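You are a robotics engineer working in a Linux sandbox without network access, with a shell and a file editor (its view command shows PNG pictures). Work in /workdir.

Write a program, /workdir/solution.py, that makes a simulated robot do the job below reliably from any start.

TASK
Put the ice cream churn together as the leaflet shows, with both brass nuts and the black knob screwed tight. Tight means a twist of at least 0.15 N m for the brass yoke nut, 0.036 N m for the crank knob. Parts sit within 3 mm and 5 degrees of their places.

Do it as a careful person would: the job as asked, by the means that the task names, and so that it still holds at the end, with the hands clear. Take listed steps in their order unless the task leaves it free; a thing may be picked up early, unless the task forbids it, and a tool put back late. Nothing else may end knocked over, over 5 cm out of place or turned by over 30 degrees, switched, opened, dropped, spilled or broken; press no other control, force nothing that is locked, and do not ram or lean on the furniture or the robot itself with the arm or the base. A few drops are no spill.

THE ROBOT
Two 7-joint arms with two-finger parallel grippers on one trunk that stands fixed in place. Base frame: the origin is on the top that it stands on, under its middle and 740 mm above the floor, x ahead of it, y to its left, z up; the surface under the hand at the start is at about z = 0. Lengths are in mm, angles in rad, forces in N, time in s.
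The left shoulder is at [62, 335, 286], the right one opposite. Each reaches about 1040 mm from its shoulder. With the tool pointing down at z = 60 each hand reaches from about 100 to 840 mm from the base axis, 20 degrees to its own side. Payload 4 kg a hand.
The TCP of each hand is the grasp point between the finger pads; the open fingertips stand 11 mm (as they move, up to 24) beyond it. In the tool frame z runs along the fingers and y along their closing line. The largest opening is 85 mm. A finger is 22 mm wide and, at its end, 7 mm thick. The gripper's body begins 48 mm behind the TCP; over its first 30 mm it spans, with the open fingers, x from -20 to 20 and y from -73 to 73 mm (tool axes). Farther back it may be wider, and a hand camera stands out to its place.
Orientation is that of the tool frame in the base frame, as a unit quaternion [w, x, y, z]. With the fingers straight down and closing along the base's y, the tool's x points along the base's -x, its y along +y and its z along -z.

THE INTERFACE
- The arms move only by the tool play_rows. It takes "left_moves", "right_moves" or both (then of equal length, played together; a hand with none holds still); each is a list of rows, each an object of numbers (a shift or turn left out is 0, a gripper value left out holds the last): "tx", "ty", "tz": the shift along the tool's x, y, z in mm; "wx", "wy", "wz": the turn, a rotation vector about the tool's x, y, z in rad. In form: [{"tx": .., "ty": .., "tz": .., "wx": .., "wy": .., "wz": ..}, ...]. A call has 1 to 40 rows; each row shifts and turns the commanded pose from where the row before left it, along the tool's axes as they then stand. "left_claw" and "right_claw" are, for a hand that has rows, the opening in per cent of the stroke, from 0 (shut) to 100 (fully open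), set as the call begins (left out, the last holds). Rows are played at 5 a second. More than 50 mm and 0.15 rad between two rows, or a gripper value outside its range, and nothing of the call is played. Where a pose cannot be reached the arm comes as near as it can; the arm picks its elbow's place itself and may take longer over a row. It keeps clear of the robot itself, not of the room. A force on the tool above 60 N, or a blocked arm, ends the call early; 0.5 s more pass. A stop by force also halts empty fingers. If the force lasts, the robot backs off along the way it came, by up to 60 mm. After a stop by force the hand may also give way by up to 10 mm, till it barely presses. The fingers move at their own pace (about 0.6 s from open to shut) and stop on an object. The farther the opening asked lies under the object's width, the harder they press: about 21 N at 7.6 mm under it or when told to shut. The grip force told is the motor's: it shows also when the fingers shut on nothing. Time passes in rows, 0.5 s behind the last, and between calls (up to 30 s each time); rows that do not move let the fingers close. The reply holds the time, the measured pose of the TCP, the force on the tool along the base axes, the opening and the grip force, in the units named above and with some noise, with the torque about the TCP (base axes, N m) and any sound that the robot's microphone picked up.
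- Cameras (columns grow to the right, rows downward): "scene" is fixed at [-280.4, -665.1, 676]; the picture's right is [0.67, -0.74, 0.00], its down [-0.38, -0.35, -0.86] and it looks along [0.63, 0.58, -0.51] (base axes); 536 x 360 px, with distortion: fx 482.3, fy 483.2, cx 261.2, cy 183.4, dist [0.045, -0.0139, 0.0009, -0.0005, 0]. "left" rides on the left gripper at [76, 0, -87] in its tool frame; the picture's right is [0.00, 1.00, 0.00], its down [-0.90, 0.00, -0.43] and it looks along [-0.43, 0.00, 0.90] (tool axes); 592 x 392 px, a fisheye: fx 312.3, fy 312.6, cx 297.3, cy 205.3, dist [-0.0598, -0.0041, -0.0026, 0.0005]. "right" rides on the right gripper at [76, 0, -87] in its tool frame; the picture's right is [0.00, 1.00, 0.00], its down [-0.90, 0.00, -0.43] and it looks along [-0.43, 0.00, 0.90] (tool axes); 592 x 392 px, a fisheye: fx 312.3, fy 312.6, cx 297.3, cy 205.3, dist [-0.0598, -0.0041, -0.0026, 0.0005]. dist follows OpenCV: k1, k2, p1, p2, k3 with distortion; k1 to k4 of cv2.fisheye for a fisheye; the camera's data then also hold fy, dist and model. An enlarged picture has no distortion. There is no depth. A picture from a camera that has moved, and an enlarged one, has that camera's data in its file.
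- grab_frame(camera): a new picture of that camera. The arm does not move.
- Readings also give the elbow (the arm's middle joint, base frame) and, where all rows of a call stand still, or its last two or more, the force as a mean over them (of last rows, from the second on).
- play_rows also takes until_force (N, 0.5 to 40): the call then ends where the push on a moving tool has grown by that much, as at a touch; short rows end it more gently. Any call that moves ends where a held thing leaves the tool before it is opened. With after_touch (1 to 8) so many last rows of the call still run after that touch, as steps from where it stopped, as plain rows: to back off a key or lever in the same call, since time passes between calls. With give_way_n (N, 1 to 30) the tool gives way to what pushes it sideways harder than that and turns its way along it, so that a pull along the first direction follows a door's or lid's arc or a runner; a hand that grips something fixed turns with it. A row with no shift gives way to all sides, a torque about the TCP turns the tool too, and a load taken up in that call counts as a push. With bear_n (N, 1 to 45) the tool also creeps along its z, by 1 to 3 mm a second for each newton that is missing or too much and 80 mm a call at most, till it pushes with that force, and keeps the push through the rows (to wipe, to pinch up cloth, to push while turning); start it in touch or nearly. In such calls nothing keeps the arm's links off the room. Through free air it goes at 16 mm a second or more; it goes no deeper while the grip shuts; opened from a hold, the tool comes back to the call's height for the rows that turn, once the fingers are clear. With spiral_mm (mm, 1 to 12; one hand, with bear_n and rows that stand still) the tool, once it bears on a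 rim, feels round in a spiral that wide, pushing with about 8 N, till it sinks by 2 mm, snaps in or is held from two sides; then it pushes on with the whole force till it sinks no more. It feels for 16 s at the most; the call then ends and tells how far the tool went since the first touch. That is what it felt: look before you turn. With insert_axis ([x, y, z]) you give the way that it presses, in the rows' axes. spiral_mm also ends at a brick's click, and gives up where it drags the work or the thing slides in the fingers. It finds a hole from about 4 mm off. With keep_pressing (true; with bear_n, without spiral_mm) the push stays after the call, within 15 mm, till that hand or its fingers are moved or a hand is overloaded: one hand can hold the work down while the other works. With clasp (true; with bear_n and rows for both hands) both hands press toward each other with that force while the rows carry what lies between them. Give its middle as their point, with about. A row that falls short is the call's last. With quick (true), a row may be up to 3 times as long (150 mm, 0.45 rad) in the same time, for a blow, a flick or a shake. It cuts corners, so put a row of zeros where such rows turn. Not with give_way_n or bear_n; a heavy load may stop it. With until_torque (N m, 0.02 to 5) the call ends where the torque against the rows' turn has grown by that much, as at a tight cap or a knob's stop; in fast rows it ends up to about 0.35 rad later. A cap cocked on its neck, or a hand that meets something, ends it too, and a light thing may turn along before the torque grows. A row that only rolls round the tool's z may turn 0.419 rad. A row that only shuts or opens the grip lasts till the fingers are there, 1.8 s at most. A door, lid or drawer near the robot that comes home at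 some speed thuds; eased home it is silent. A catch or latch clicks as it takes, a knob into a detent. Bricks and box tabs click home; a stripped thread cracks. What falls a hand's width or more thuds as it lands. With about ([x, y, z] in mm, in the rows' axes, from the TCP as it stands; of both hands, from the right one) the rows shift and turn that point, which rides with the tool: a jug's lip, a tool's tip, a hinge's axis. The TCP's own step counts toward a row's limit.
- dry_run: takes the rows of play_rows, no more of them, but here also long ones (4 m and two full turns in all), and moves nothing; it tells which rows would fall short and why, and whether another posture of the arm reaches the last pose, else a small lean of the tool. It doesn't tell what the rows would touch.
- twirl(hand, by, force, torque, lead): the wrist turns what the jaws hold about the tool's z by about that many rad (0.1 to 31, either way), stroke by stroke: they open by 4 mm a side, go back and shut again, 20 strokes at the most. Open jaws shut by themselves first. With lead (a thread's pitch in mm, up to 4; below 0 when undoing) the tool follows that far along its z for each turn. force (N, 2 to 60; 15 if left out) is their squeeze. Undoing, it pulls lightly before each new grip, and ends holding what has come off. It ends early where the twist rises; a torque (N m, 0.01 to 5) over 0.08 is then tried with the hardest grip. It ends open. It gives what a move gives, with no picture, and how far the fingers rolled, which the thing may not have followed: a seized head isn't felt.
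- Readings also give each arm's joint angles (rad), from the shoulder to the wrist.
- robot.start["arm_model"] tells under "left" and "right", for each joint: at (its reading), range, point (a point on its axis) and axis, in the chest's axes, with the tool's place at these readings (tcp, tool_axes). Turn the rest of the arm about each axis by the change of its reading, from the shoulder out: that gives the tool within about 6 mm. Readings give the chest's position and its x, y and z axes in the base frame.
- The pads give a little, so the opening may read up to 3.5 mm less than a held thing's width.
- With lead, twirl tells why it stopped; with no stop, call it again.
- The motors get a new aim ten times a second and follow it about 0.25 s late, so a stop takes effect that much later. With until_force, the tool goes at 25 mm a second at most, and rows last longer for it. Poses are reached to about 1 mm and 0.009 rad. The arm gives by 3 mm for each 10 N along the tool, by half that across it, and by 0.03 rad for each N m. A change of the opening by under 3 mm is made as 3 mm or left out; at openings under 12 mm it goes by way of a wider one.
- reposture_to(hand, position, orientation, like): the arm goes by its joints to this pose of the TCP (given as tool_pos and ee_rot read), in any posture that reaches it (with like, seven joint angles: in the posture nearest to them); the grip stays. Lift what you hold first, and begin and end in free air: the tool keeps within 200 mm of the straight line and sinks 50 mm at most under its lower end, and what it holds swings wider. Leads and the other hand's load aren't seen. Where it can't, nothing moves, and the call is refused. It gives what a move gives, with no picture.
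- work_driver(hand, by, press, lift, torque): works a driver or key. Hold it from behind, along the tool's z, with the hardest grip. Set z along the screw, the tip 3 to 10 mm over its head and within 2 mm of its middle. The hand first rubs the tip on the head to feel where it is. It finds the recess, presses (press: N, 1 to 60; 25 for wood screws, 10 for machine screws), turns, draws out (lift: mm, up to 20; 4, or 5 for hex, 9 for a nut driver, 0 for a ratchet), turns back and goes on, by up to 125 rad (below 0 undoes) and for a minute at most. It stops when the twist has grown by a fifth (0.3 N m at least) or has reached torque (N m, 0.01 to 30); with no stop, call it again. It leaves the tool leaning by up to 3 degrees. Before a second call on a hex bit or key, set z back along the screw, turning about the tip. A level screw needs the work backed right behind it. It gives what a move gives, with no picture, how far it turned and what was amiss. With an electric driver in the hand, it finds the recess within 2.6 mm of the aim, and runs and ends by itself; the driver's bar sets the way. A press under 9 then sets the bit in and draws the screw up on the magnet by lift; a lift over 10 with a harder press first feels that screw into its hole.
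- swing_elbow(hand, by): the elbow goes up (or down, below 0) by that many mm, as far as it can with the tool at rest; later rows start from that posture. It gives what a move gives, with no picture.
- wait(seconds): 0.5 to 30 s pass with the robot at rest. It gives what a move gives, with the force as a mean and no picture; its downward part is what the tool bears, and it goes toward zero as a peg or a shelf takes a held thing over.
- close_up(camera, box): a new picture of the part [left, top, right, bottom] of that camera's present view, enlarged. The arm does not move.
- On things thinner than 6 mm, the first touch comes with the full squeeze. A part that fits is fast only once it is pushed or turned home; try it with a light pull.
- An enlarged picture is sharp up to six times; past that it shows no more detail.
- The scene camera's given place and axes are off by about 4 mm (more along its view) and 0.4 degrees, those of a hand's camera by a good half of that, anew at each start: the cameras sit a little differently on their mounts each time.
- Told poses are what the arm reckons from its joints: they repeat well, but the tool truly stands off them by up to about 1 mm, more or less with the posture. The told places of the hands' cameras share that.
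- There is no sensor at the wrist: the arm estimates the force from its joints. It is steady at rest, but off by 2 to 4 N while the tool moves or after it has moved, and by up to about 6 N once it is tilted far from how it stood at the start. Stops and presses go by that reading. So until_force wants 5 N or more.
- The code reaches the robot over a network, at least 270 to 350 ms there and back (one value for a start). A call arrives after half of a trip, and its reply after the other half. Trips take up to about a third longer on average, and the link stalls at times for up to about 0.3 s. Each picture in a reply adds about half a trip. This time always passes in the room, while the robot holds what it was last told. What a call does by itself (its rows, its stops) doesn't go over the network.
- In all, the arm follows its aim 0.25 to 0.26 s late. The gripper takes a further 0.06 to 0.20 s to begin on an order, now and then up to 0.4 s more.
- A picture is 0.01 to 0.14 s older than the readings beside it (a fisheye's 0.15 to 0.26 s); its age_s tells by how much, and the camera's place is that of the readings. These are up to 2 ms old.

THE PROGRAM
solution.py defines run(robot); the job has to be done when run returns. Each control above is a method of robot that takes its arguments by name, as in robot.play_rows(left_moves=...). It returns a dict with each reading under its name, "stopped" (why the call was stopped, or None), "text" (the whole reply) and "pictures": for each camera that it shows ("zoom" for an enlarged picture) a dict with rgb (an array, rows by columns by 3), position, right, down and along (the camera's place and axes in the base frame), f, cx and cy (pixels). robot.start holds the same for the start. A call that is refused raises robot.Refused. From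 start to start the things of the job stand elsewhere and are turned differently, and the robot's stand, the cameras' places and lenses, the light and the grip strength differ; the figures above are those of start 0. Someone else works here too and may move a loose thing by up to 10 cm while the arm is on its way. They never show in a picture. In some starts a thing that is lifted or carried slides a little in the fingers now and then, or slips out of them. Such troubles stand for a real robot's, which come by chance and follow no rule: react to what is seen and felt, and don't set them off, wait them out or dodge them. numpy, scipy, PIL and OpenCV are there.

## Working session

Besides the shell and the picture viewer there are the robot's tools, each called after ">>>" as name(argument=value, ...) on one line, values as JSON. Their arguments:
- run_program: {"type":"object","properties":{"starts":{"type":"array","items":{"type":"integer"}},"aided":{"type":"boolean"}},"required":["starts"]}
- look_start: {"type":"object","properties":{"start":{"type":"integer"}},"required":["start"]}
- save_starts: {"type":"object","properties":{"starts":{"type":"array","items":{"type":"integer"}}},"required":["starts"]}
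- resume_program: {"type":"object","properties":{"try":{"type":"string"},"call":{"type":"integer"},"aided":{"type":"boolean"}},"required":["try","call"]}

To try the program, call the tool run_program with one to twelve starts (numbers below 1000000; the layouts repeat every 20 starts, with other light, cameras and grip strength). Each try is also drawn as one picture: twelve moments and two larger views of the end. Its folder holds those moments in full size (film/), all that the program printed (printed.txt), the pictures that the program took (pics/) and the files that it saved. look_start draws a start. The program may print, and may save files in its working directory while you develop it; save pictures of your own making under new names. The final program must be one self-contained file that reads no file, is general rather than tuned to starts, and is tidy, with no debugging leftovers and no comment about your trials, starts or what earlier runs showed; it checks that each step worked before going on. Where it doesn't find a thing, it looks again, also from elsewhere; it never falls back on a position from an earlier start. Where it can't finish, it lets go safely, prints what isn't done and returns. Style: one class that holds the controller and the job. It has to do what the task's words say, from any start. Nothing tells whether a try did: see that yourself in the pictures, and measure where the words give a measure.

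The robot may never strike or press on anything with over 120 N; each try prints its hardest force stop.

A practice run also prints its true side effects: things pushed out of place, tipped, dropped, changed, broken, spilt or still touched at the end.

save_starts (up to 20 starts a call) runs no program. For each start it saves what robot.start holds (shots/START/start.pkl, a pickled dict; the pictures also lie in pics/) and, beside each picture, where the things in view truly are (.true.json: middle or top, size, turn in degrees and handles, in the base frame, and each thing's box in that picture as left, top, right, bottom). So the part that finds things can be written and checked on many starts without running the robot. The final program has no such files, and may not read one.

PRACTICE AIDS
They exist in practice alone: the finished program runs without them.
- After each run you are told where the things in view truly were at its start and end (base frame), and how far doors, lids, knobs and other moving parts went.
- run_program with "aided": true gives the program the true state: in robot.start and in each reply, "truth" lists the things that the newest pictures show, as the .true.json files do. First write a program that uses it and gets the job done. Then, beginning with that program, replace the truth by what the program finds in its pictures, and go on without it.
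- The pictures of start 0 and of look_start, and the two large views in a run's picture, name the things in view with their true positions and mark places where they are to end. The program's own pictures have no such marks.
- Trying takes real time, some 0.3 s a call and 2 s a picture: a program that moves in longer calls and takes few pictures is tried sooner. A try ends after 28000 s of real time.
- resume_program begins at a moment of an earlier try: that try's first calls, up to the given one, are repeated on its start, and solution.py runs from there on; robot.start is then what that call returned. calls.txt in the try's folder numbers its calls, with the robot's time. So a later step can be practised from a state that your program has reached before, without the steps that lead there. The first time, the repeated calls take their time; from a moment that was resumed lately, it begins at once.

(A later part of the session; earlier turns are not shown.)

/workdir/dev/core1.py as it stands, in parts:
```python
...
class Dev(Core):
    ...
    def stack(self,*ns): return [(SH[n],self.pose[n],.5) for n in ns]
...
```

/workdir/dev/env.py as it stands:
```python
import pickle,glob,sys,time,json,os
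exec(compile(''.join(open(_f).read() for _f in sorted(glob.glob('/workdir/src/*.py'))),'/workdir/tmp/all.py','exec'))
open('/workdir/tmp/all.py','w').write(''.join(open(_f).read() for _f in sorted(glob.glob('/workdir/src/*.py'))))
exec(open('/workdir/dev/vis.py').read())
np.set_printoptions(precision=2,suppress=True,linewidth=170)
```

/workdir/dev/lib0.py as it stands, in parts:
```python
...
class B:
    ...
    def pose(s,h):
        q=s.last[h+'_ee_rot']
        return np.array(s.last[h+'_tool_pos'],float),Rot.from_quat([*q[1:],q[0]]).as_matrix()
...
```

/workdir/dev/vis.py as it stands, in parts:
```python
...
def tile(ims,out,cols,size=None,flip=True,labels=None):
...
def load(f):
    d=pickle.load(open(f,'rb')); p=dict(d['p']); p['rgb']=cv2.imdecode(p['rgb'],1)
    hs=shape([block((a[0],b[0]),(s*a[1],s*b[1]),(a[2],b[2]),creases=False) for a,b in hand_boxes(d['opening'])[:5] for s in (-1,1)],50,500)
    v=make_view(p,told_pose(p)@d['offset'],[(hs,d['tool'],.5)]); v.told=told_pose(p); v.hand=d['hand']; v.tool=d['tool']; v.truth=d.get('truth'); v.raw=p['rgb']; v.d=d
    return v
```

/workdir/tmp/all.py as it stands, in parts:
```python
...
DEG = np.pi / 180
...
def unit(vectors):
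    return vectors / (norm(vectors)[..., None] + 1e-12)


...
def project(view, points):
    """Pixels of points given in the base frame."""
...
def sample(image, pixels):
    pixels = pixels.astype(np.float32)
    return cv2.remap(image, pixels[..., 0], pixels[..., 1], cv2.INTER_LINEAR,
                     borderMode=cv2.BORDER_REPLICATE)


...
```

>>> run_program(starts=[0,1,3,6,7,11,12,13,16,17], aided=true)

```text
start 0: the program ran to its end; ended at 154 s after 107 calls; force stops 0; side effects: none; picture: runs/024_start0/film.png
truly, at the start (base frame, mm): ice cream pail middle [293.0, -42.0, 72.0], turned 21.0 degrees; cream can middle [333.0, 259.0, 63.0], turned 179.0 degrees; ice cream dasher middle [355.0, 164.0, 92.0], turned -110.0 degrees; can cover middle [249.0, 254.0, 21.0], turned -36.0 degrees; churn yoke middle [396.0, -363.0, 23.0], turned 142.0 degrees; ice cream crank middle [446.0, -227.0, 12.0], turned -88.0 degrees; brass yoke nut middle [252.0, 160.0, 18.0], turned 9.0 degrees; brass yoke nut middle [250.0, -184.0, 18.0], turned 35.0 degrees; crank knob middle [237.0, -264.0, 24.0], turned -94.0 degrees; churn leaflet middle [565.0, -40.0, 133.0], turned -90.0 degrees; right churn board middle [297.0, -279.0, 5.0], turned -94.0 degrees; left churn board middle [311.0, 204.0, 5.0], turned -91.0 degrees
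truly, at the end (base frame, mm): ice cream pail middle [293.0, -42.0, 72.0], turned 21.0 degrees; cream can middle [333.0, 259.0, 63.0], turned 179.0 degrees; ice cream dasher middle [355.0, 164.0, 92.0], turned -110.0 degrees; can cover middle [249.0, 254.0, 21.0], turned -36.0 degrees; churn yoke middle [396.0, -363.0, 23.0], turned 142.0 degrees; ice cream crank middle [446.0, -227.0, 12.0], turned -88.0 degrees; brass yoke nut middle [252.0, 160.0, 18.0], turned 9.0 degrees; brass yoke nut middle [250.0, -184.0, 18.0], turned 35.0 degrees; crank knob middle [237.0, -264.0, 24.0], turned -94.0 degrees; small yellow t-shirt middle [433.0, 430.0, 38.0], its own corners (two of the hem, then the upper outer ends) [[433.0, 418.0, 27.0], [447.0, 436.0, 5.0], [374.0, 452.0, 5.0], [515.0, 470.0, 7.0]], the middle of its top edge [440.0, 491.0, 5.0], 18% lying open; ironing basket middle [430.0, 437.0, 23.0], turned 0.0 degrees

start 1: the program ran to its end; ended at 144 s after 107 calls; force stops 0; side effects: none; picture: runs/024_start1/film.png
truly, at the start (base frame, mm): ice cream pail middle [212.0, 7.0, 72.0], turned -161.0 degrees; cream can middle [310.0, 269.0, 63.0], turned 20.0 degrees; ice cream dasher middle [432.0, 188.0, 77.0], turned -84.0 degrees; can cover middle [169.0, 299.0, 21.0], turned -108.0 degrees; churn yoke middle [306.0, -290.0, 23.0], turned -178.0 degrees; ice cream crank middle [382.0, -194.0, 21.0], turned 88.0 degrees; brass yoke nut middle [242.0, 162.0, 18.0], turned 6.0 degrees; brass yoke nut middle [184.0, -134.0, 18.0], turned -19.0 degrees; crank knob middle [222.0, -224.0, 24.0], turned 79.0 degrees; churn leaflet middle [516.0, 10.0, 133.0], turned -90.0 degrees; right churn board middle [254.0, -222.0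, 5.0], turned -91.0 degrees; left churn board middle [255.0, 245.0, 5.0], turned -90.0 degrees
truly, at the end (base frame, mm): ice cream pail middle [212.0, 7.0, 72.0], turned -161.0 degrees; cream can middle [310.0, 269.0, 63.0], turned 20.0 degrees; ice cream dasher middle [432.0, 188.0, 77.0], turned -84.0 degrees; can cover middle [169.0, 299.0, 21.0], turned -108.0 degrees; churn yoke middle [306.0, -290.0, 23.0], turned -178.0 degrees; ice cream crank middle [382.0, -194.0, 21.0], turned 88.0 degrees; brass yoke nut middle [242.0, 162.0, 18.0], turned 6.0 degrees; brass yoke nut middle [184.0, -134.0, 18.0], turned -19.0 degrees; crank knob middle [222.0, -224.0, 24.0], turned 79.0 degrees; small yellow t-shirt middle [383.0, 480.0, 38.0], its own corners (two of the hem, then the upper outer ends) [[383.0, 468.0, 27.0], [397.0, 486.0, 5.0], [324.0, 502.0, 5.0], [465.0, 520.0, 7.0]], the middle of its top edge [390.0, 541.0, 5.0], 18% lying open; ironing basket middle [380.0, 487.0, 23.0], turned 0.0 degrees

start 3: the program ran to its end; ended at 149 s after 107 calls; force stops 0; side effects: none; picture: runs/024_start3/film.png
truly, at the start (base frame, mm): ice cream pail middle [322.0, 132.0, 72.0], turned 12.0 degrees; cream can middle [536.0, 450.0, 29.0], turned 96.0 degrees; ice cream dasher middle [396.0, 314.0, 92.0], turned -124.0 degrees; can cover middle [250.0, 402.0, 21.0], turned -130.0 degrees; churn yoke middle [345.0, -176.0, 27.0], turned 2.0 degrees; ice cream crank middle [402.0, -15.0, 30.0], turned 9.0 degrees; brass yoke nut middle [268.0, 256.0, 18.0], turned -139.0 degrees; brass yoke nut middle [291.0, -47.0, 18.0], turned -111.0 degrees; crank knob middle [280.0, -108.0, 24.0], turned -88.0 degrees; right churn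 board middle [341.0, -116.0, 5.0], turned -88.0 degrees; churn leaflet middle [599.0, 134.0, 133.0], turned -89.0 degrees; left churn board middle [355.0, 345.0, 5.0], turned -90.0 degrees; small yellow t-shirt middle [483.0, 580.0, 38.0], its own corners (two of the hem, then the upper outer ends) [[483.0, 568.0, 27.0], [497.0, 586.0, 5.0], [424.0, 602.0, 5.0], [565.0, 620.0, 7.0]], the middle of its top edge [490.0, 641.0, 5.0], 18% lying open; ironing basket middle [480.0, 587.0, 23.0], turned 0.0 degrees
truly, at the end (base frame, mm): ice cream pail middle [322.0, 132.0, 72.0], turned 12.0 degrees; cream can middle [536.0, 450.0, 29.0], turned 96.0 degrees; ice cream dasher middle [396.0, 314.0, 92.0], turned -124.0 degrees; can cover middle [250.0, 402.0, 21.0], turned -130.0 degrees; churn yoke middle [345.0, -176.0, 27.0], turned 2.0 degrees; ice cream crank middle [402.0, -15.0, 30.0], turned 9.0 degrees; brass yoke nut middle [268.0, 256.0, 18.0], turned -139.0 degrees; brass yoke nut middle [291.0, -47.0, 18.0], turned -111.0 degrees; crank knob middle [280.0, -108.0, 24.0], turned -88.0 degrees; small yellow t-shirt middle [483.0, 580.0, 38.0], its own corners (two of the hem, then the upper outer ends) [[483.0, 568.0, 27.0], [497.0, 586.0, 5.0], [424.0, 602.0, 5.0], [565.0, 620.0, 7.0]], the middle of its top edge [490.0, 641.0, 5.0], 18% lying open; ironing basket middle [480.0, 587.0, 23.0], turned 0.0 degrees; left churn board middle [355.0, 345.0, 5.0], turned -90.0 degrees

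start 6: the program ran to its end; ended at 159 s after 120 calls; force stops 0; side effects: none; picture: runs/024_start6/film.png
truly, at the start (base frame, mm): ice cream pail middle [353.0, 65.0, 72.0], turned -177.0 degrees; cream can middle [546.0, 335.0, 28.0], turned -80.0 degrees; ice cream dasher middle [379.0, 373.0, 92.0], turned 33.0 degrees; can cover middle [261.0, 236.0, 21.0], turned -100.0 degrees; churn yoke middle [430.0, -248.0, 23.0], turned -24.0 degrees; ice cream crank middle [391.0, -136.0, 30.0], turned 0.0 degrees; brass yoke nut middle [337.0, 276.0, 18.0], turned 129.0 degrees; brass yoke nut middle [281.0, -153.0, 18.0], turned 168.0 degrees; crank knob middle [362.0, -21.0, 15.0], turned -165.0 degrees; left churn board middle [355.0, 295.0, 5.0], turned -90.0 degrees; right churn board middle [352.0, -166.0, 5.0], turned -90.0 degrees; churn leaflet middle [615.0, 60.0, 133.0], turned -90.0 degrees; small yellow t-shirt middle [483.0, 529.0, 38.0], its own corners (two of the hem, then the upper outer ends) [[483.0, 518.0, 27.0], [497.0, 536.0, 5.0], [424.0, 552.0, 5.0], [565.0, 570.0, 7.0]], the middle of its top edge [490.0, 591.0, 5.0], 18% lying open; ironing basket middle [480.0, 537.0, 23.0], turned 0.0 degrees
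truly, at the end (base frame, mm): ice cream pail middle [353.0, 65.0, 72.0], turned -177.0 degrees; cream can middle [546.0, 335.0, 28.0], turned -80.0 degrees; ice cream dasher middle [379.0, 373.0, 92.0], turned 33.0 degrees; can cover middle [261.0, 236.0, 21.0], turned -100.0 degrees; churn yoke middle [430.0, -248.0, 23.0], turned -24.0 degrees; ice cream crank middle [391.0, -136.0, 30.0], turned 0.0 degrees; brass yoke nut middle [337.0, 276.0, 18.0], turned 129.0 degrees; brass yoke nut middle [281.0, -153.0, 18.0], turned 168.0 degrees; crank knob middle [362.0, -21.0, 15.0], turned -165.0 degrees; small yellow t-shirt middle [483.0, 529.0, 38.0], its own corners (two of the hem, then the upper outer ends) [[483.0, 518.0, 27.0], [497.0, 536.0, 5.0], [424.0, 552.0, 5.0], [565.0, 570.0, 7.0]], the middle of its top edge [490.0, 591.0, 5.0], 18% lying open; ironing basket middle [480.0, 537.0, 23.0], turned 0.0 degrees

start 7: the program crashed; ended at 129 s after 103 calls; force stops 0; side effects: none; picture: runs/024_start7/film.png
truly, at the start (base frame, mm): ice cream pail middle [366.0, 52.0, 72.0], turned -178.0 degrees; cream can middle [409.0, 375.0, 63.0], turned -153.0 degrees; ice cream dasher middle [380.0, 252.0, 92.0], turned 144.0 degrees; can cover middle [232.0, 357.0, 17.0], turned -23.0 degrees; churn yoke middle [401.0, -272.0, 23.0], turned 160.0 degrees; ice cream crank middle [464.0, -150.0, 30.0], turned 168.0 degrees; brass yoke nut middle [268.0, 236.0, 18.0], turned 159.0 degrees; brass yoke nut middle [376.0, -182.0, 18.0], turned -131.0 degrees; crank knob middle [313.0, -91.0, 24.0], turned -7.0 degrees; right churn board middle [355.0, -175.0, 5.0], turned -90.0 degrees; left churn board middle [357.0, 299.0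, 5.0], turned -96.0 degrees; churn leaflet middle [615.0, 60.0, 133.0], turned -90.0 degrees; small yellow t-shirt middle [483.0, 529.0, 38.0], its own corners (two of the hem, then the upper outer ends) [[483.0, 518.0, 27.0], [497.0, 536.0, 5.0], [424.0, 552.0, 5.0], [565.0, 570.0, 7.0]], the middle of its top edge [490.0, 591.0, 5.0], 18% lying open
truly, at the end (base frame, mm): ice cream pail middle [366.0, 52.0, 72.0], turned -178.0 degrees; cream can middle [409.0, 375.0, 63.0], turned -153.0 degrees; ice cream dasher middle [380.0, 252.0, 92.0], turned 144.0 degrees; can cover middle [232.0, 357.0, 17.0], turned -23.0 degrees; churn yoke middle [401.0, -272.0, 23.0], turned 160.0 degrees; ice cream crank middle [464.0, -150.0, 30.0], turned 168.0 degrees; brass yoke nut middle [268.0, 236.0, 18.0], turned 159.0 degrees; brass yoke nut middle [376.0, -182.0, 18.0], turned -131.0 degrees; crank knob middle [313.0, -91.0, 24.0], turned -7.0 degrees; left churn board middle [357.0, 299.0, 5.0], turned -96.0 degrees; small yellow t-shirt middle [483.0, 529.0, 38.0], its own corners (two of the hem, then the upper outer ends) [[483.0, 518.0, 27.0], [497.0, 536.0, 5.0], [424.0, 552.0, 5.0], [565.0, 570.0, 7.0]], the middle of its top edge [490.0, 591.0, 5.0], 18% lying open; ironing basket middle [480.0, 537.0, 23.0], turned 0.0 degrees
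DRY left hand would fall short: row 1 (row 1: the arm would meet the robot's body; short by 23.0 mm and 0.0 rad; no clear posture reaches the last pose from here; it does with the tool turned by [-0.192, 0.192, 0.0] rad about the base axes)
DRY left hand would fall short: row 4, 5, 6, 7 (row 4: the arm would meet the robot's body; short by 13.0 mm and 0.838 rad; no clear posture reaches the last pose from here; it does with the tool turned by [-0.192, 0.192, 0.0] rad about the base axes)
FLY
Traceback (most recent call last):
  File "solution.py", line 666, in run
    way(h,pointing_down((c[0]+dx-20,c[1]+dy,290 if c[0]>400 else 230),np.pi)); b.look(h,c,max(t['size'])/2+20,name=f'o_{n.split()[-1]}{k}')
    ~~~^^^^^^^^^^^^^^^^^^^^^^^^^^^^^^^^^^^^^^^^^^^^^^^^^^^^^^^^^^^^^^^^^^^^^^
  File "solution.py", line 650, in way
    print('FLY'); b.fly(h,T)
                  ~~~~~^^^^^
  File "solution.py", line 557, in fly
    self.call('reposture_to',hand=h,position=goal[:3,3].tolist(),orientation=[float(w),float(x),float(y),float(z)],like=J[0,k].tolist()); self.aim[h]=goal
    ~~~~~~~~~^^^^^^^^^^^^^^^^^^^^^^^^^^^^^^^^^^^^^^^^^^^^^^^^^^^^^^^^^^^^^^^^^^^^^^^^^^^^^^^^^^^^^^^^^^^^^^^^^^^^^^^^^^^^^^^^^^^^^^^^^^^
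  File "solution.py", line 583, in call
    self.n+=1; return Core.call(self,name,**a)
                      ~~~~~~~~~^^^^^^^^^^^^^^^
  File "solution.py", line 529, in call
    r=getattr(self.robot,name)(**a); self.note(r)
Refused: it found no way there; nothing moved

start 11: the program ran to its end; ended at 165 s after 120 calls; force stops 0; side effects: none; picture: runs/024_start11/film.png
truly, at the start (base frame, mm): ice cream pail middle [330.0, 49.0, 72.0], turned -178.0 degrees; cream can middle [537.0, 354.0, 28.0], turned -82.0 degrees; ice cream dasher middle [458.0, 230.0, 92.0], turned 62.0 degrees; can cover middle [265.0, 243.0, 21.0], turned -171.0 degrees; churn yoke middle [426.0, -237.0, 23.0], turned -19.0 degrees; ice cream crank middle [473.0, -117.0, 29.0], turned -52.0 degrees; brass yoke nut middle [345.0, 258.0, 18.0], turned 39.0 degrees; brass yoke nut middle [281.0, -210.0, 18.0], turned -145.0 degrees; crank knob middle [262.0, -150.0, 24.0], turned 114.0 degrees; right churn board middle [355.0, -175.0, 5.0], turned -90.0 degrees; churn leaflet middle [616.0, 81.0, 133.0], turned -90.0 degrees; left churn board middle [355.0, 295.0, 5.0], turned -90.0 degrees; small yellow t-shirt middle [483.0, 529.0, 38.0], its own corners (two of the hem, then the upper outer ends) [[483.0, 518.0, 27.0], [497.0, 536.0, 5.0], [424.0, 552.0, 5.0], [565.0, 570.0, 7.0]], the middle of its top edge [490.0, 591.0, 5.0], 18% lying open
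truly, at the end (base frame, mm): ice cream pail middle [330.0, 49.0, 72.0], turned -178.0 degrees; cream can middle [537.0, 354.0, 28.0], turned -82.0 degrees; ice cream dasher middle [458.0, 230.0, 92.0], turned 62.0 degrees; can cover middle [265.0, 243.0, 21.0], turned -171.0 degrees; churn yoke middle [426.0, -237.0, 23.0], turned -19.0 degrees; ice cream crank middle [473.0, -117.0, 29.0], turned -52.0 degrees; brass yoke nut middle [345.0, 258.0, 18.0], turned 39.0 degrees; brass yoke nut middle [281.0, -210.0, 18.0], turned -145.0 degrees; crank knob middle [262.0, -150.0, 24.0], turned 114.0 degrees; small yellow t-shirt middle [483.0, 529.0, 38.0], its own corners (two of the hem, then the upper outer ends) [[483.0, 518.0, 27.0], [497.0, 536.0, 5.0], [424.0, 552.0, 5.0], [565.0, 570.0, 7.0]], the middle of its top edge [490.0, 591.0, 5.0], 18% lying open; ironing basket middle [480.0, 537.0, 23.0], turned 0.0 degrees

start 12: the program ran to its end; ended at 159 s after 107 calls; force stops 0; side effects: none; picture: runs/024_start12/film.png
truly, at the start (base frame, mm): ice cream pail middle [193.0, 87.0, 72.0], turned -9.0 degrees; cream can middle [324.0, 314.0, 63.0], turned -136.0 degrees; ice cream dasher middle [358.0, 103.0, 19.0], turned 0.0 degrees; can cover middle [219.0, 346.0, 21.0], turned -87.0 degrees; churn yoke middle [260.0, -255.0, 27.0], turned -2.0 degrees; ice cream crank middle [348.0, -163.0, 30.0], turned 150.0 degrees; brass yoke nut middle [201.0, 254.0, 18.0], turned -177.0 degrees; brass yoke nut middle [205.0, -95.0, 18.0], turned 167.0 degrees; crank knob middle [232.0, -195.0, 24.0], turned -48.0 degrees; churn leaflet middle [515.0, 60.0, 133.0], turned -90.0 degrees; right churn board middle [261.0, -195.0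, 5.0], turned -92.0 degrees; left churn board middle [266.0, 303.0, 5.0], turned -87.0 degrees; small yellow t-shirt middle [383.0, 530.0, 38.0], its own corners (two of the hem, then the upper outer ends) [[383.0, 518.0, 27.0], [397.0, 536.0, 5.0], [324.0, 552.0, 5.0], [465.0, 570.0, 7.0]], the middle of its top edge [390.0, 591.0, 5.0], 18% lying open; ironing basket middle [380.0, 537.0, 23.0], turned 0.0 degrees
truly, at the end (base frame, mm): ice cream pail middle [193.0, 87.0, 72.0], turned -9.0 degrees; cream can middle [324.0, 314.0, 63.0], turned -136.0 degrees; ice cream dasher middle [358.0, 103.0, 19.0], turned 0.0 degrees; can cover middle [219.0, 346.0, 21.0], turned -87.0 degrees; churn yoke middle [260.0, -255.0, 27.0], turned -2.0 degrees; ice cream crank middle [348.0, -163.0, 30.0], turned 150.0 degrees; brass yoke nut middle [201.0, 254.0, 18.0], turned -177.0 degrees; brass yoke nut middle [205.0, -95.0, 18.0], turned 167.0 degrees; crank knob middle [232.0, -195.0, 24.0], turned -48.0 degrees; small yellow t-shirt middle [383.0, 530.0, 38.0], its own corners (two of the hem, then the upper outer ends) [[383.0, 518.0, 27.0], [397.0, 536.0, 5.0], [324.0, 552.0, 5.0], [465.0, 570.0, 7.0]], the middle of its top edge [390.0, 591.0, 5.0], 18% lying open; ironing basket middle [380.0, 537.0, 23.0], turned 0.0 degrees

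start 13: the program ran to its end; ended at 158 s after 107 calls; force stops 0; side effects: none; picture: runs/024_start13/film.png
truly, at the start (base frame, mm): ice cream pail middle [273.0, 49.0, 72.0], turned 9.0 degrees; cream can middle [308.0, 294.0, 63.0], turned 36.0 degrees; ice cream dasher middle [376.0, 96.0, 25.0], turned -176.0 degrees; can cover middle [192.0, 362.0, 21.0], turned -169.0 degrees; churn yoke middle [315.0, -262.0, 23.0], turned -80.0 degrees; ice cream crank middle [340.0, -75.0, 30.0], turned -2.0 degrees; brass yoke nut middle [205.0, 288.0, 18.0], turned 86.0 degrees; brass yoke nut middle [244.0, -94.0, 18.0], turned 116.0 degrees; crank knob middle [188.0, -161.0, 24.0], turned 39.0 degrees; churn leaflet middle [522.0, 59.0, 133.0], turned -90.0 degrees; left churn board middle [262.0, 299.0, 5.0], turned -87.0 degrees; small yellow t-shirt middle [383.0, 529.0, 38.0], its own corners (two of the hem, then the upper outer ends) [[383.0, 518.0, 27.0], [397.0, 536.0, 5.0], [324.0, 552.0, 5.0], [465.0, 570.0, 7.0]], the middle of its top edge [390.0, 591.0, 5.0], 18% lying open; right churn board middle [262.0, -167.0, 5.0], turned -84.0 degrees; ironing basket middle [380.0, 537.0, 23.0], turned 0.0 degrees
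truly, at the end (base frame, mm): ice cream pail middle [273.0, 49.0, 72.0], turned 9.0 degrees; cream can middle [308.0, 294.0, 63.0], turned 36.0 degrees; ice cream dasher middle [376.0, 96.0, 25.0], turned -176.0 degrees; can cover middle [192.0, 362.0, 21.0], turned -169.0 degrees; churn yoke middle [315.0, -262.0, 23.0], turned -80.0 degrees; ice cream crank middle [340.0, -75.0, 30.0], turned -2.0 degrees; brass yoke nut middle [205.0, 288.0, 18.0], turned 86.0 degrees; brass yoke nut middle [244.0, -94.0, 18.0], turned 116.0 degrees; crank knob middle [188.0, -161.0, 24.0], turned 39.0 degrees; small yellow t-shirt middle [383.0, 529.0, 38.0], its own corners (two of the hem, then the upper outer ends) [[383.0, 518.0, 27.0], [397.0, 536.0, 5.0], [324.0, 552.0, 5.0], [465.0, 570.0, 7.0]], the middle of its top edge [390.0, 591.0, 5.0], 18% lying open; ironing basket middle [380.0, 537.0, 23.0], turned 0.0 degrees

start 16: the program ran to its end; ended at 147 s after 107 calls; force stops 0; side effects: none; picture: runs/024_start16/film.png
truly, at the start (base frame, mm): ice cream pail middle [273.0, 63.0, 72.0], turned -95.0 degrees; cream can middle [407.0, 340.0, 63.0], turned -79.0 degrees; ice cream dasher middle [398.0, 244.0, 92.0], turned -64.0 degrees; can cover middle [265.0, 326.0, 21.0], turned -126.0 degrees; churn yoke middle [388.0, -275.0, 23.0], turned 102.0 degrees; ice cream crank middle [415.0, -33.0, 12.0], turned 170.0 degrees; brass yoke nut middle [250.0, 222.0, 18.0], turned 23.0 degrees; brass yoke nut middle [223.0, -90.0, 18.0], turned -50.0 degrees; crank knob middle [226.0, -190.0, 24.0], turned -137.0 degrees; right churn board middle [305.0, -175.0, 5.0], turned -90.0 degrees; left churn board middle [315.0, 303.0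, 5.0], turned -82.0 degrees; churn leaflet middle [569.0, 45.0, 133.0], turned -91.0 degrees; small yellow t-shirt middle [433.0, 530.0, 38.0], its own corners (two of the hem, then the upper outer ends) [[433.0, 518.0, 27.0], [447.0, 536.0, 5.0], [374.0, 552.0, 5.0], [515.0, 570.0, 7.0]], the middle of its top edge [440.0, 591.0, 5.0], 18% lying open
truly, at the end (base frame, mm): ice cream pail middle [273.0, 63.0, 72.0], turned -95.0 degrees; cream can middle [407.0, 340.0, 63.0], turned -79.0 degrees; ice cream dasher middle [398.0, 244.0, 92.0], turned -64.0 degrees; can cover middle [265.0, 326.0, 21.0], turned -126.0 degrees; churn yoke middle [388.0, -275.0, 23.0], turned 102.0 degrees; ice cream crank middle [415.0, -33.0, 12.0], turned 170.0 degrees; brass yoke nut middle [250.0, 222.0, 18.0], turned 23.0 degrees; brass yoke nut middle [223.0, -90.0, 18.0], turned -50.0 degrees; crank knob middle [226.0, -190.0, 24.0], turned -137.0 degrees; small yellow t-shirt middle [433.0, 530.0, 38.0], its own corners (two of the hem, then the upper outer ends) [[433.0, 518.0, 27.0], [447.0, 536.0, 5.0], [374.0, 552.0, 5.0], [515.0, 570.0, 7.0]], the middle of its top edge [440.0, 591.0, 5.0], 18% lying open; ironing basket middle [430.0, 537.0, 23.0], turned 0.0 degrees

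start 17: the program ran to its end; ended at 152 s after 120 calls; force stops 0; side effects: none; picture: runs/024_start17/film.png
truly, at the start (base frame, mm): ice cream pail middle [305.0, 135.0, 72.0], turned 173.0 degrees; cream can middle [453.0, 415.0, 63.0], turned -55.0 degrees; ice cream dasher middle [412.0, 312.0, 92.0], turned 84.0 degrees; can cover middle [335.0, 415.0, 21.0], turned -179.0 degrees; churn yoke middle [444.0, -208.0, 23.0], turned -34.0 degrees; ice cream crank middle [470.0, -81.0, 30.0], turned -13.0 degrees; brass yoke nut middle [292.0, 352.0, 18.0], turned 85.0 degrees; brass yoke nut middle [277.0, -100.0, 18.0], turned -45.0 degrees; crank knob middle [383.0, 48.0, 13.0], turned 48.0 degrees; left churn board middle [355.0, 345.0, 5.0], turned -90.0 degrees; small yellow t-shirt middle [483.0, 580.0, 38.0], its own corners (two of the hem, then the upper outer ends) [[483.0, 568.0, 27.0], [497.0, 586.0, 5.0], [424.0, 602.0, 5.0], [565.0, 620.0, 7.0]], the middle of its top edge [490.0, 641.0, 5.0], 18% lying open; right churn board middle [355.0, -125.0, 5.0], turned -90.0 degrees; ironing basket middle [480.0, 587.0, 23.0], turned 0.0 degrees; churn leaflet middle [620.0, 106.0, 133.0], turned -91.0 degrees
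truly, at the end (base frame, mm): ice cream pail middle [305.0, 135.0, 72.0], turned 173.0 degrees; cream can middle [453.0, 415.0, 63.0], turned -55.0 degrees; ice cream dasher middle [412.0, 312.0, 92.0], turned 84.0 degrees; can cover middle [335.0, 415.0, 21.0], turned -179.0 degrees; churn yoke middle [444.0, -208.0, 23.0], turned -34.0 degrees; ice cream crank middle [470.0, -81.0, 30.0], turned -13.0 degrees; brass yoke nut middle [292.0, 352.0, 18.0], turned 85.0 degrees; brass yoke nut middle [277.0, -100.0, 18.0], turned -45.0 degrees; crank knob middle [383.0, 48.0, 13.0], turned 48.0 degrees; small yellow t-shirt middle [483.0, 580.0, 38.0], its own corners (two of the hem, then the upper outer ends) [[483.0, 568.0, 27.0], [497.0, 586.0, 5.0], [424.0, 602.0, 5.0], [565.0, 620.0, 7.0]], the middle of its top edge [490.0, 641.0, 5.0], 18% lying open; ironing basket middle [480.0, 587.0, 23.0], turned 0.0 degrees; left churn board middle [355.0, 345.0, 5.0], turned -90.0 degrees
```

```bash
cd /workdir
python3 - <<'E'
exec(open('dev/env.py').read())
fs=sorted(glob.glob('runs/024_start6/s_*.pkl'))+sorted(glob.glob('runs/024_start6/w_*.pkl'))[:4]
print(load(fs[0]).focal)
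tile([load(f).raw[:,:,::-1].copy() for f in fs],'tmp/a.png',4,360,flip=False,labels=[f.split('/')[-1][:-4] for f in fs])
fs=sorted(glob.glob('runs/024_start*/o_*[01].pkl'))
tile([load(f).raw[:,:,::-1].copy() for f in fs],'tmp/b.png',6,250,flip=False,labels=[f[14:-4] for f in fs])
E
```

```text
[544.4 544.4]
```

View /workdir/tmp/a.png

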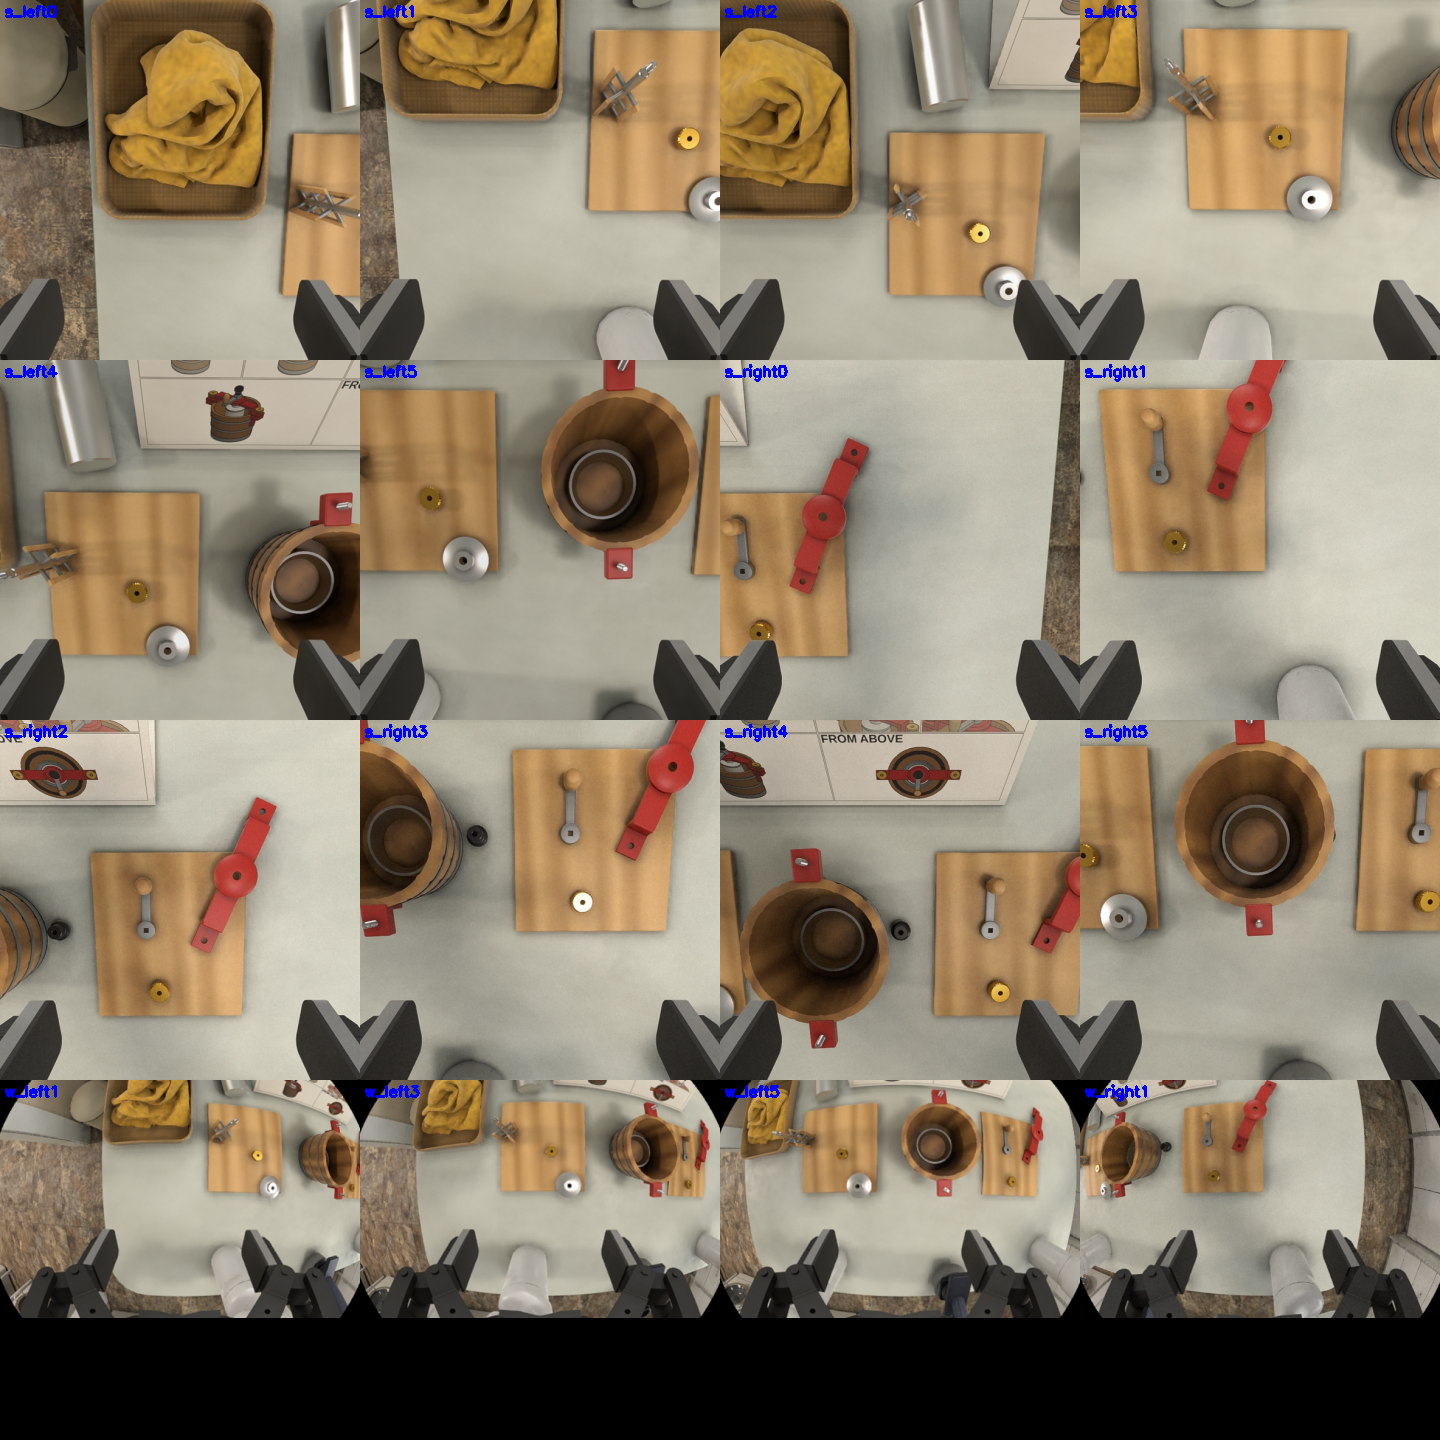

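View /workdir/tmp/b.png

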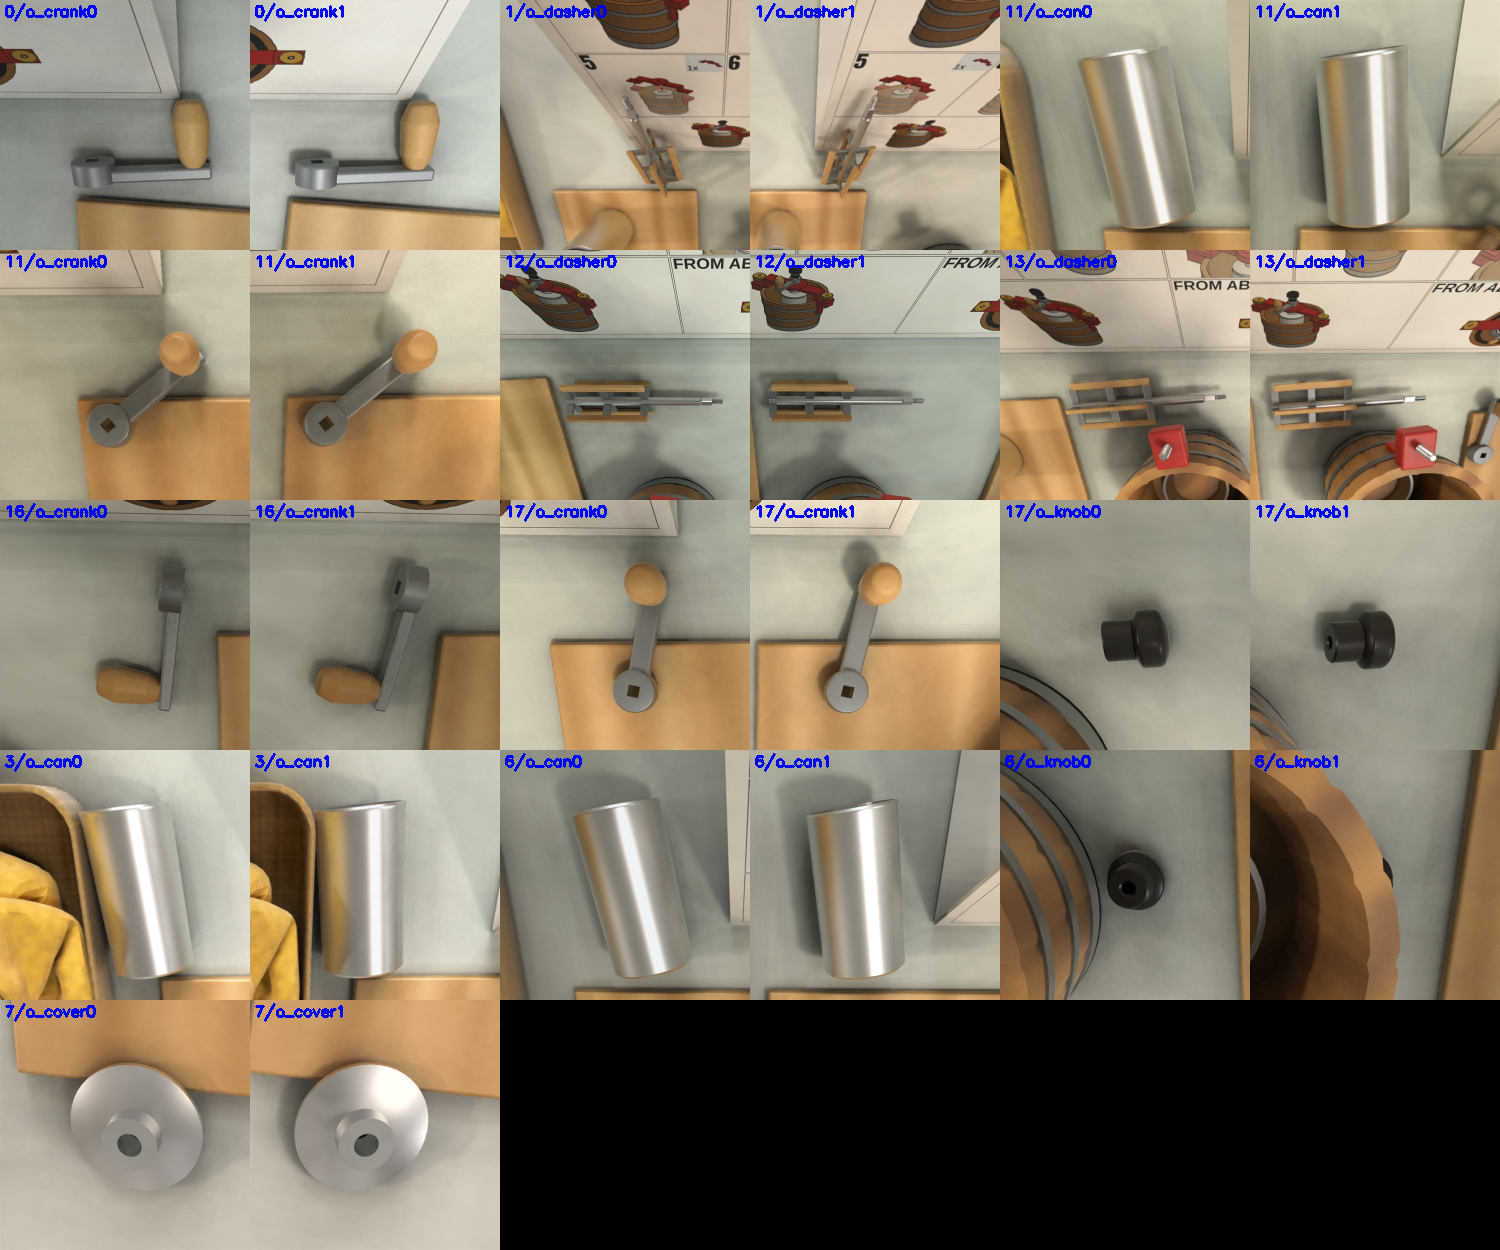

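```bash
cd /workdir && python3 - <<'E'
exec(open('dev/env.py').read())
def draw(v,pts,col=(0,0,255)):
    im=v.raw[:,:,::-1].copy()
    for seg in pts:
        uv=project(v,np.linspace(*np.array(seg,float),30)); cv2.polylines(im,[(uv*8).astype(np.int32)],False,col,1,cv2.LINE_AA,3)
    return im
ims=[]
for f in ('023_start1/s_left1b','023_start1/s_right1a','023_start1/s_right0a','023_start1/s_left0b'):
    v=load(f'runs/{f}.pkl'); c=np.array([516,10,0.])
    segs=[]
    for y in (-210,210):
        segs.append([c+(-96,y,0),c+(-96+265*np.tan(20*DEG),y,265)])
        segs.append([c+(-96,y,0),c+(96,y,0)])
    segs.append([c+(-96,-210,0),c+(-96,210,0)])
    segs.append([c+(-96+265*np.tan(20*DEG),-210,265),c+(-96+265*np.tan(20*DEG),210,265)])
    ims.append(draw(v,segs))
for f in ('024_start6/s_left0','024_start6/s_left1'):
    v=load(f'runs/{f}.pkl'); c=np.array([480,537,45.]); q=[c+(a*122.5,b*102.5,0) for a,b in ((1,1),(1,-1),(-1,-1),(-1,1))]
    ims.append(draw(v,[[q[i],q[i-1]] for i in range(4)]))
tile(ims,'tmp/a.png',3,520,flip=False)
E
```

```text
(no output)
```

View /workdir/tmp/a.png

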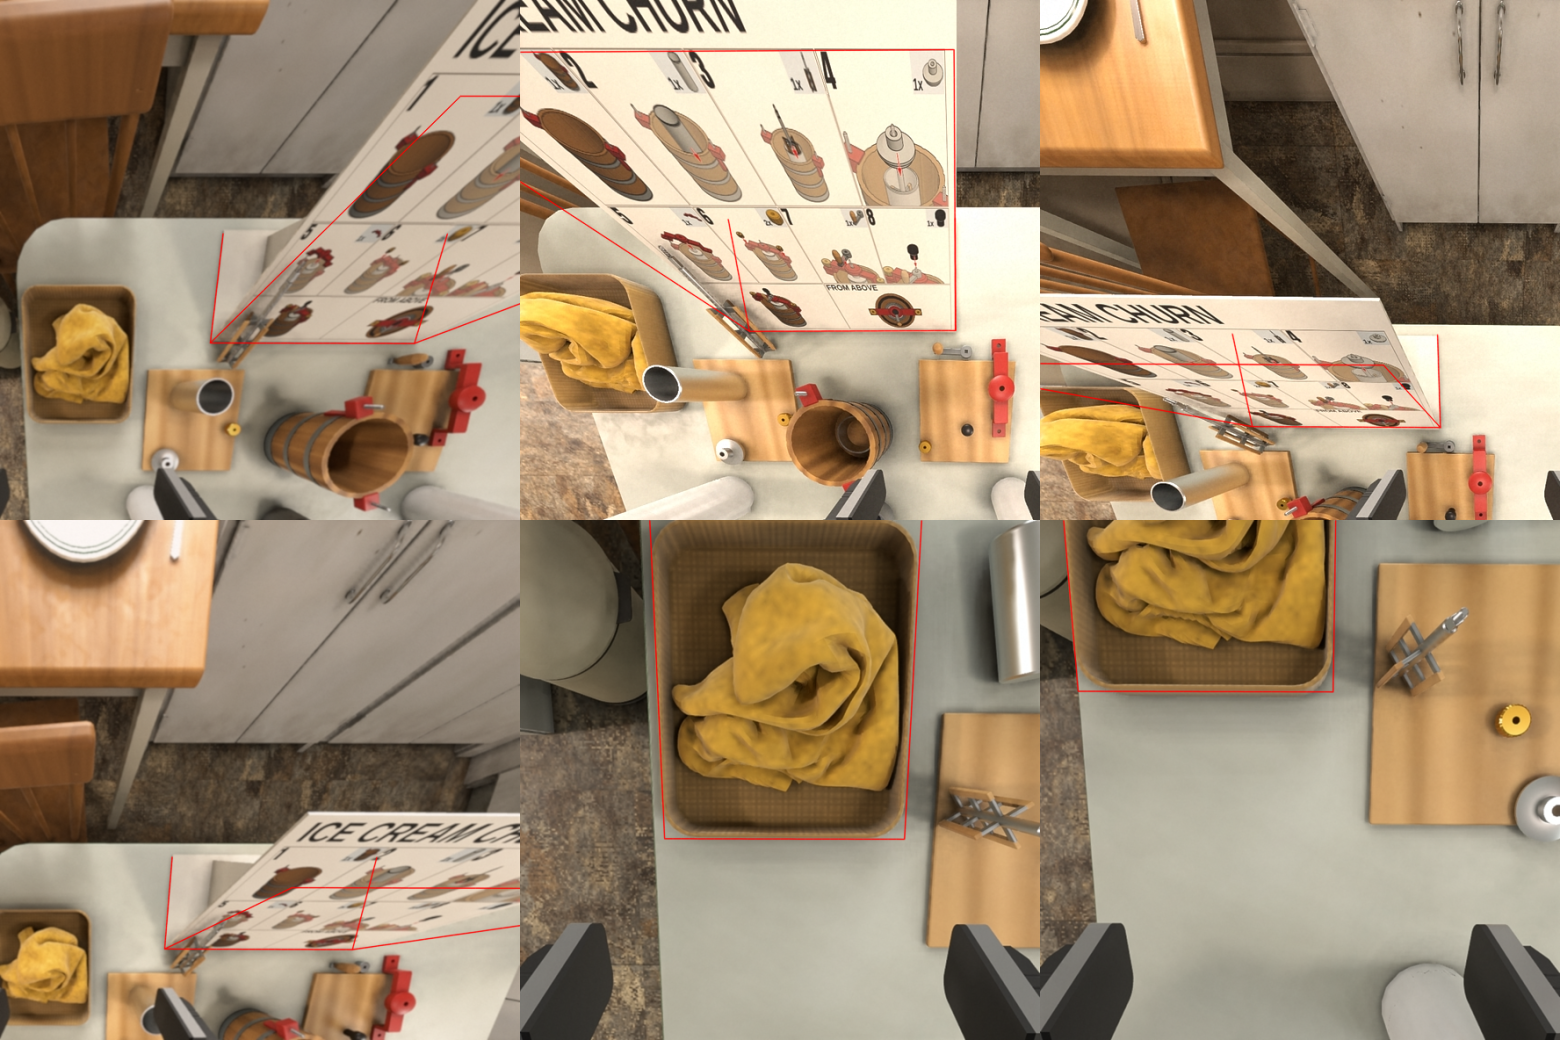

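```bash
cd /workdir && python3 - <<'E'
exec(open('dev/env.py').read())
def ray(f,u,v_,s):
    v=load(f'runs/{f}.pkl'); uv=(np.array([u,v_])+.5)*592/s-.5
    return v.pose[:3,3],v.pose[:3,:3]@np.r_[(uv-v.middle)/v.focal,1]
def tri(*rs):
    A=sum(np.eye(3)-np.outer(unit(d),unit(d)) for o,d in rs); b=sum((np.eye(3)-np.outer(unit(d),unit(d)))@o for o,d in rs); return np.linalg.solve(A,b)
print(tri(ray('023_start1/s_left0b',309,292,520),ray('023_start1/s_left3a',278,224,400),ray('023_start1/s_right3a',72,229,400))-(516,10,0))
print(tri(ray('023_start1/s_right0a',340,298,520),ray('023_start1/s_left3b',402,226,400),ray('023_start1/s_right3b',196,231,400))-(516,10,0))
# face rectified
v=load('runs/023_start1/s_right2a.pkl'); v2=load('runs/023_start1/s_right2b.pkl'); v3=load('runs/024_start1/s_right4.pkl')
for L in (30,):
    s,y=np.meshgrid(np.arange(320,-20,-.5),np.arange(230,-230,-.5),indexing='ij')
    P=np.stack([516-96.5+s*np.sin(L*DEG),10+y,s*np.cos(L*DEG)],-1).reshape(-1,3)
    ims=[sample(w.raw,project(w,P).reshape(*s.shape,2))[:,:,::-1].copy() for w in (v,v3)]
    tile(ims,'tmp/a.png',2,700,flip=False)
E
```

```text
[ 56.67 209.5  264.85]
[  54.26 -211.16  262.32]
```

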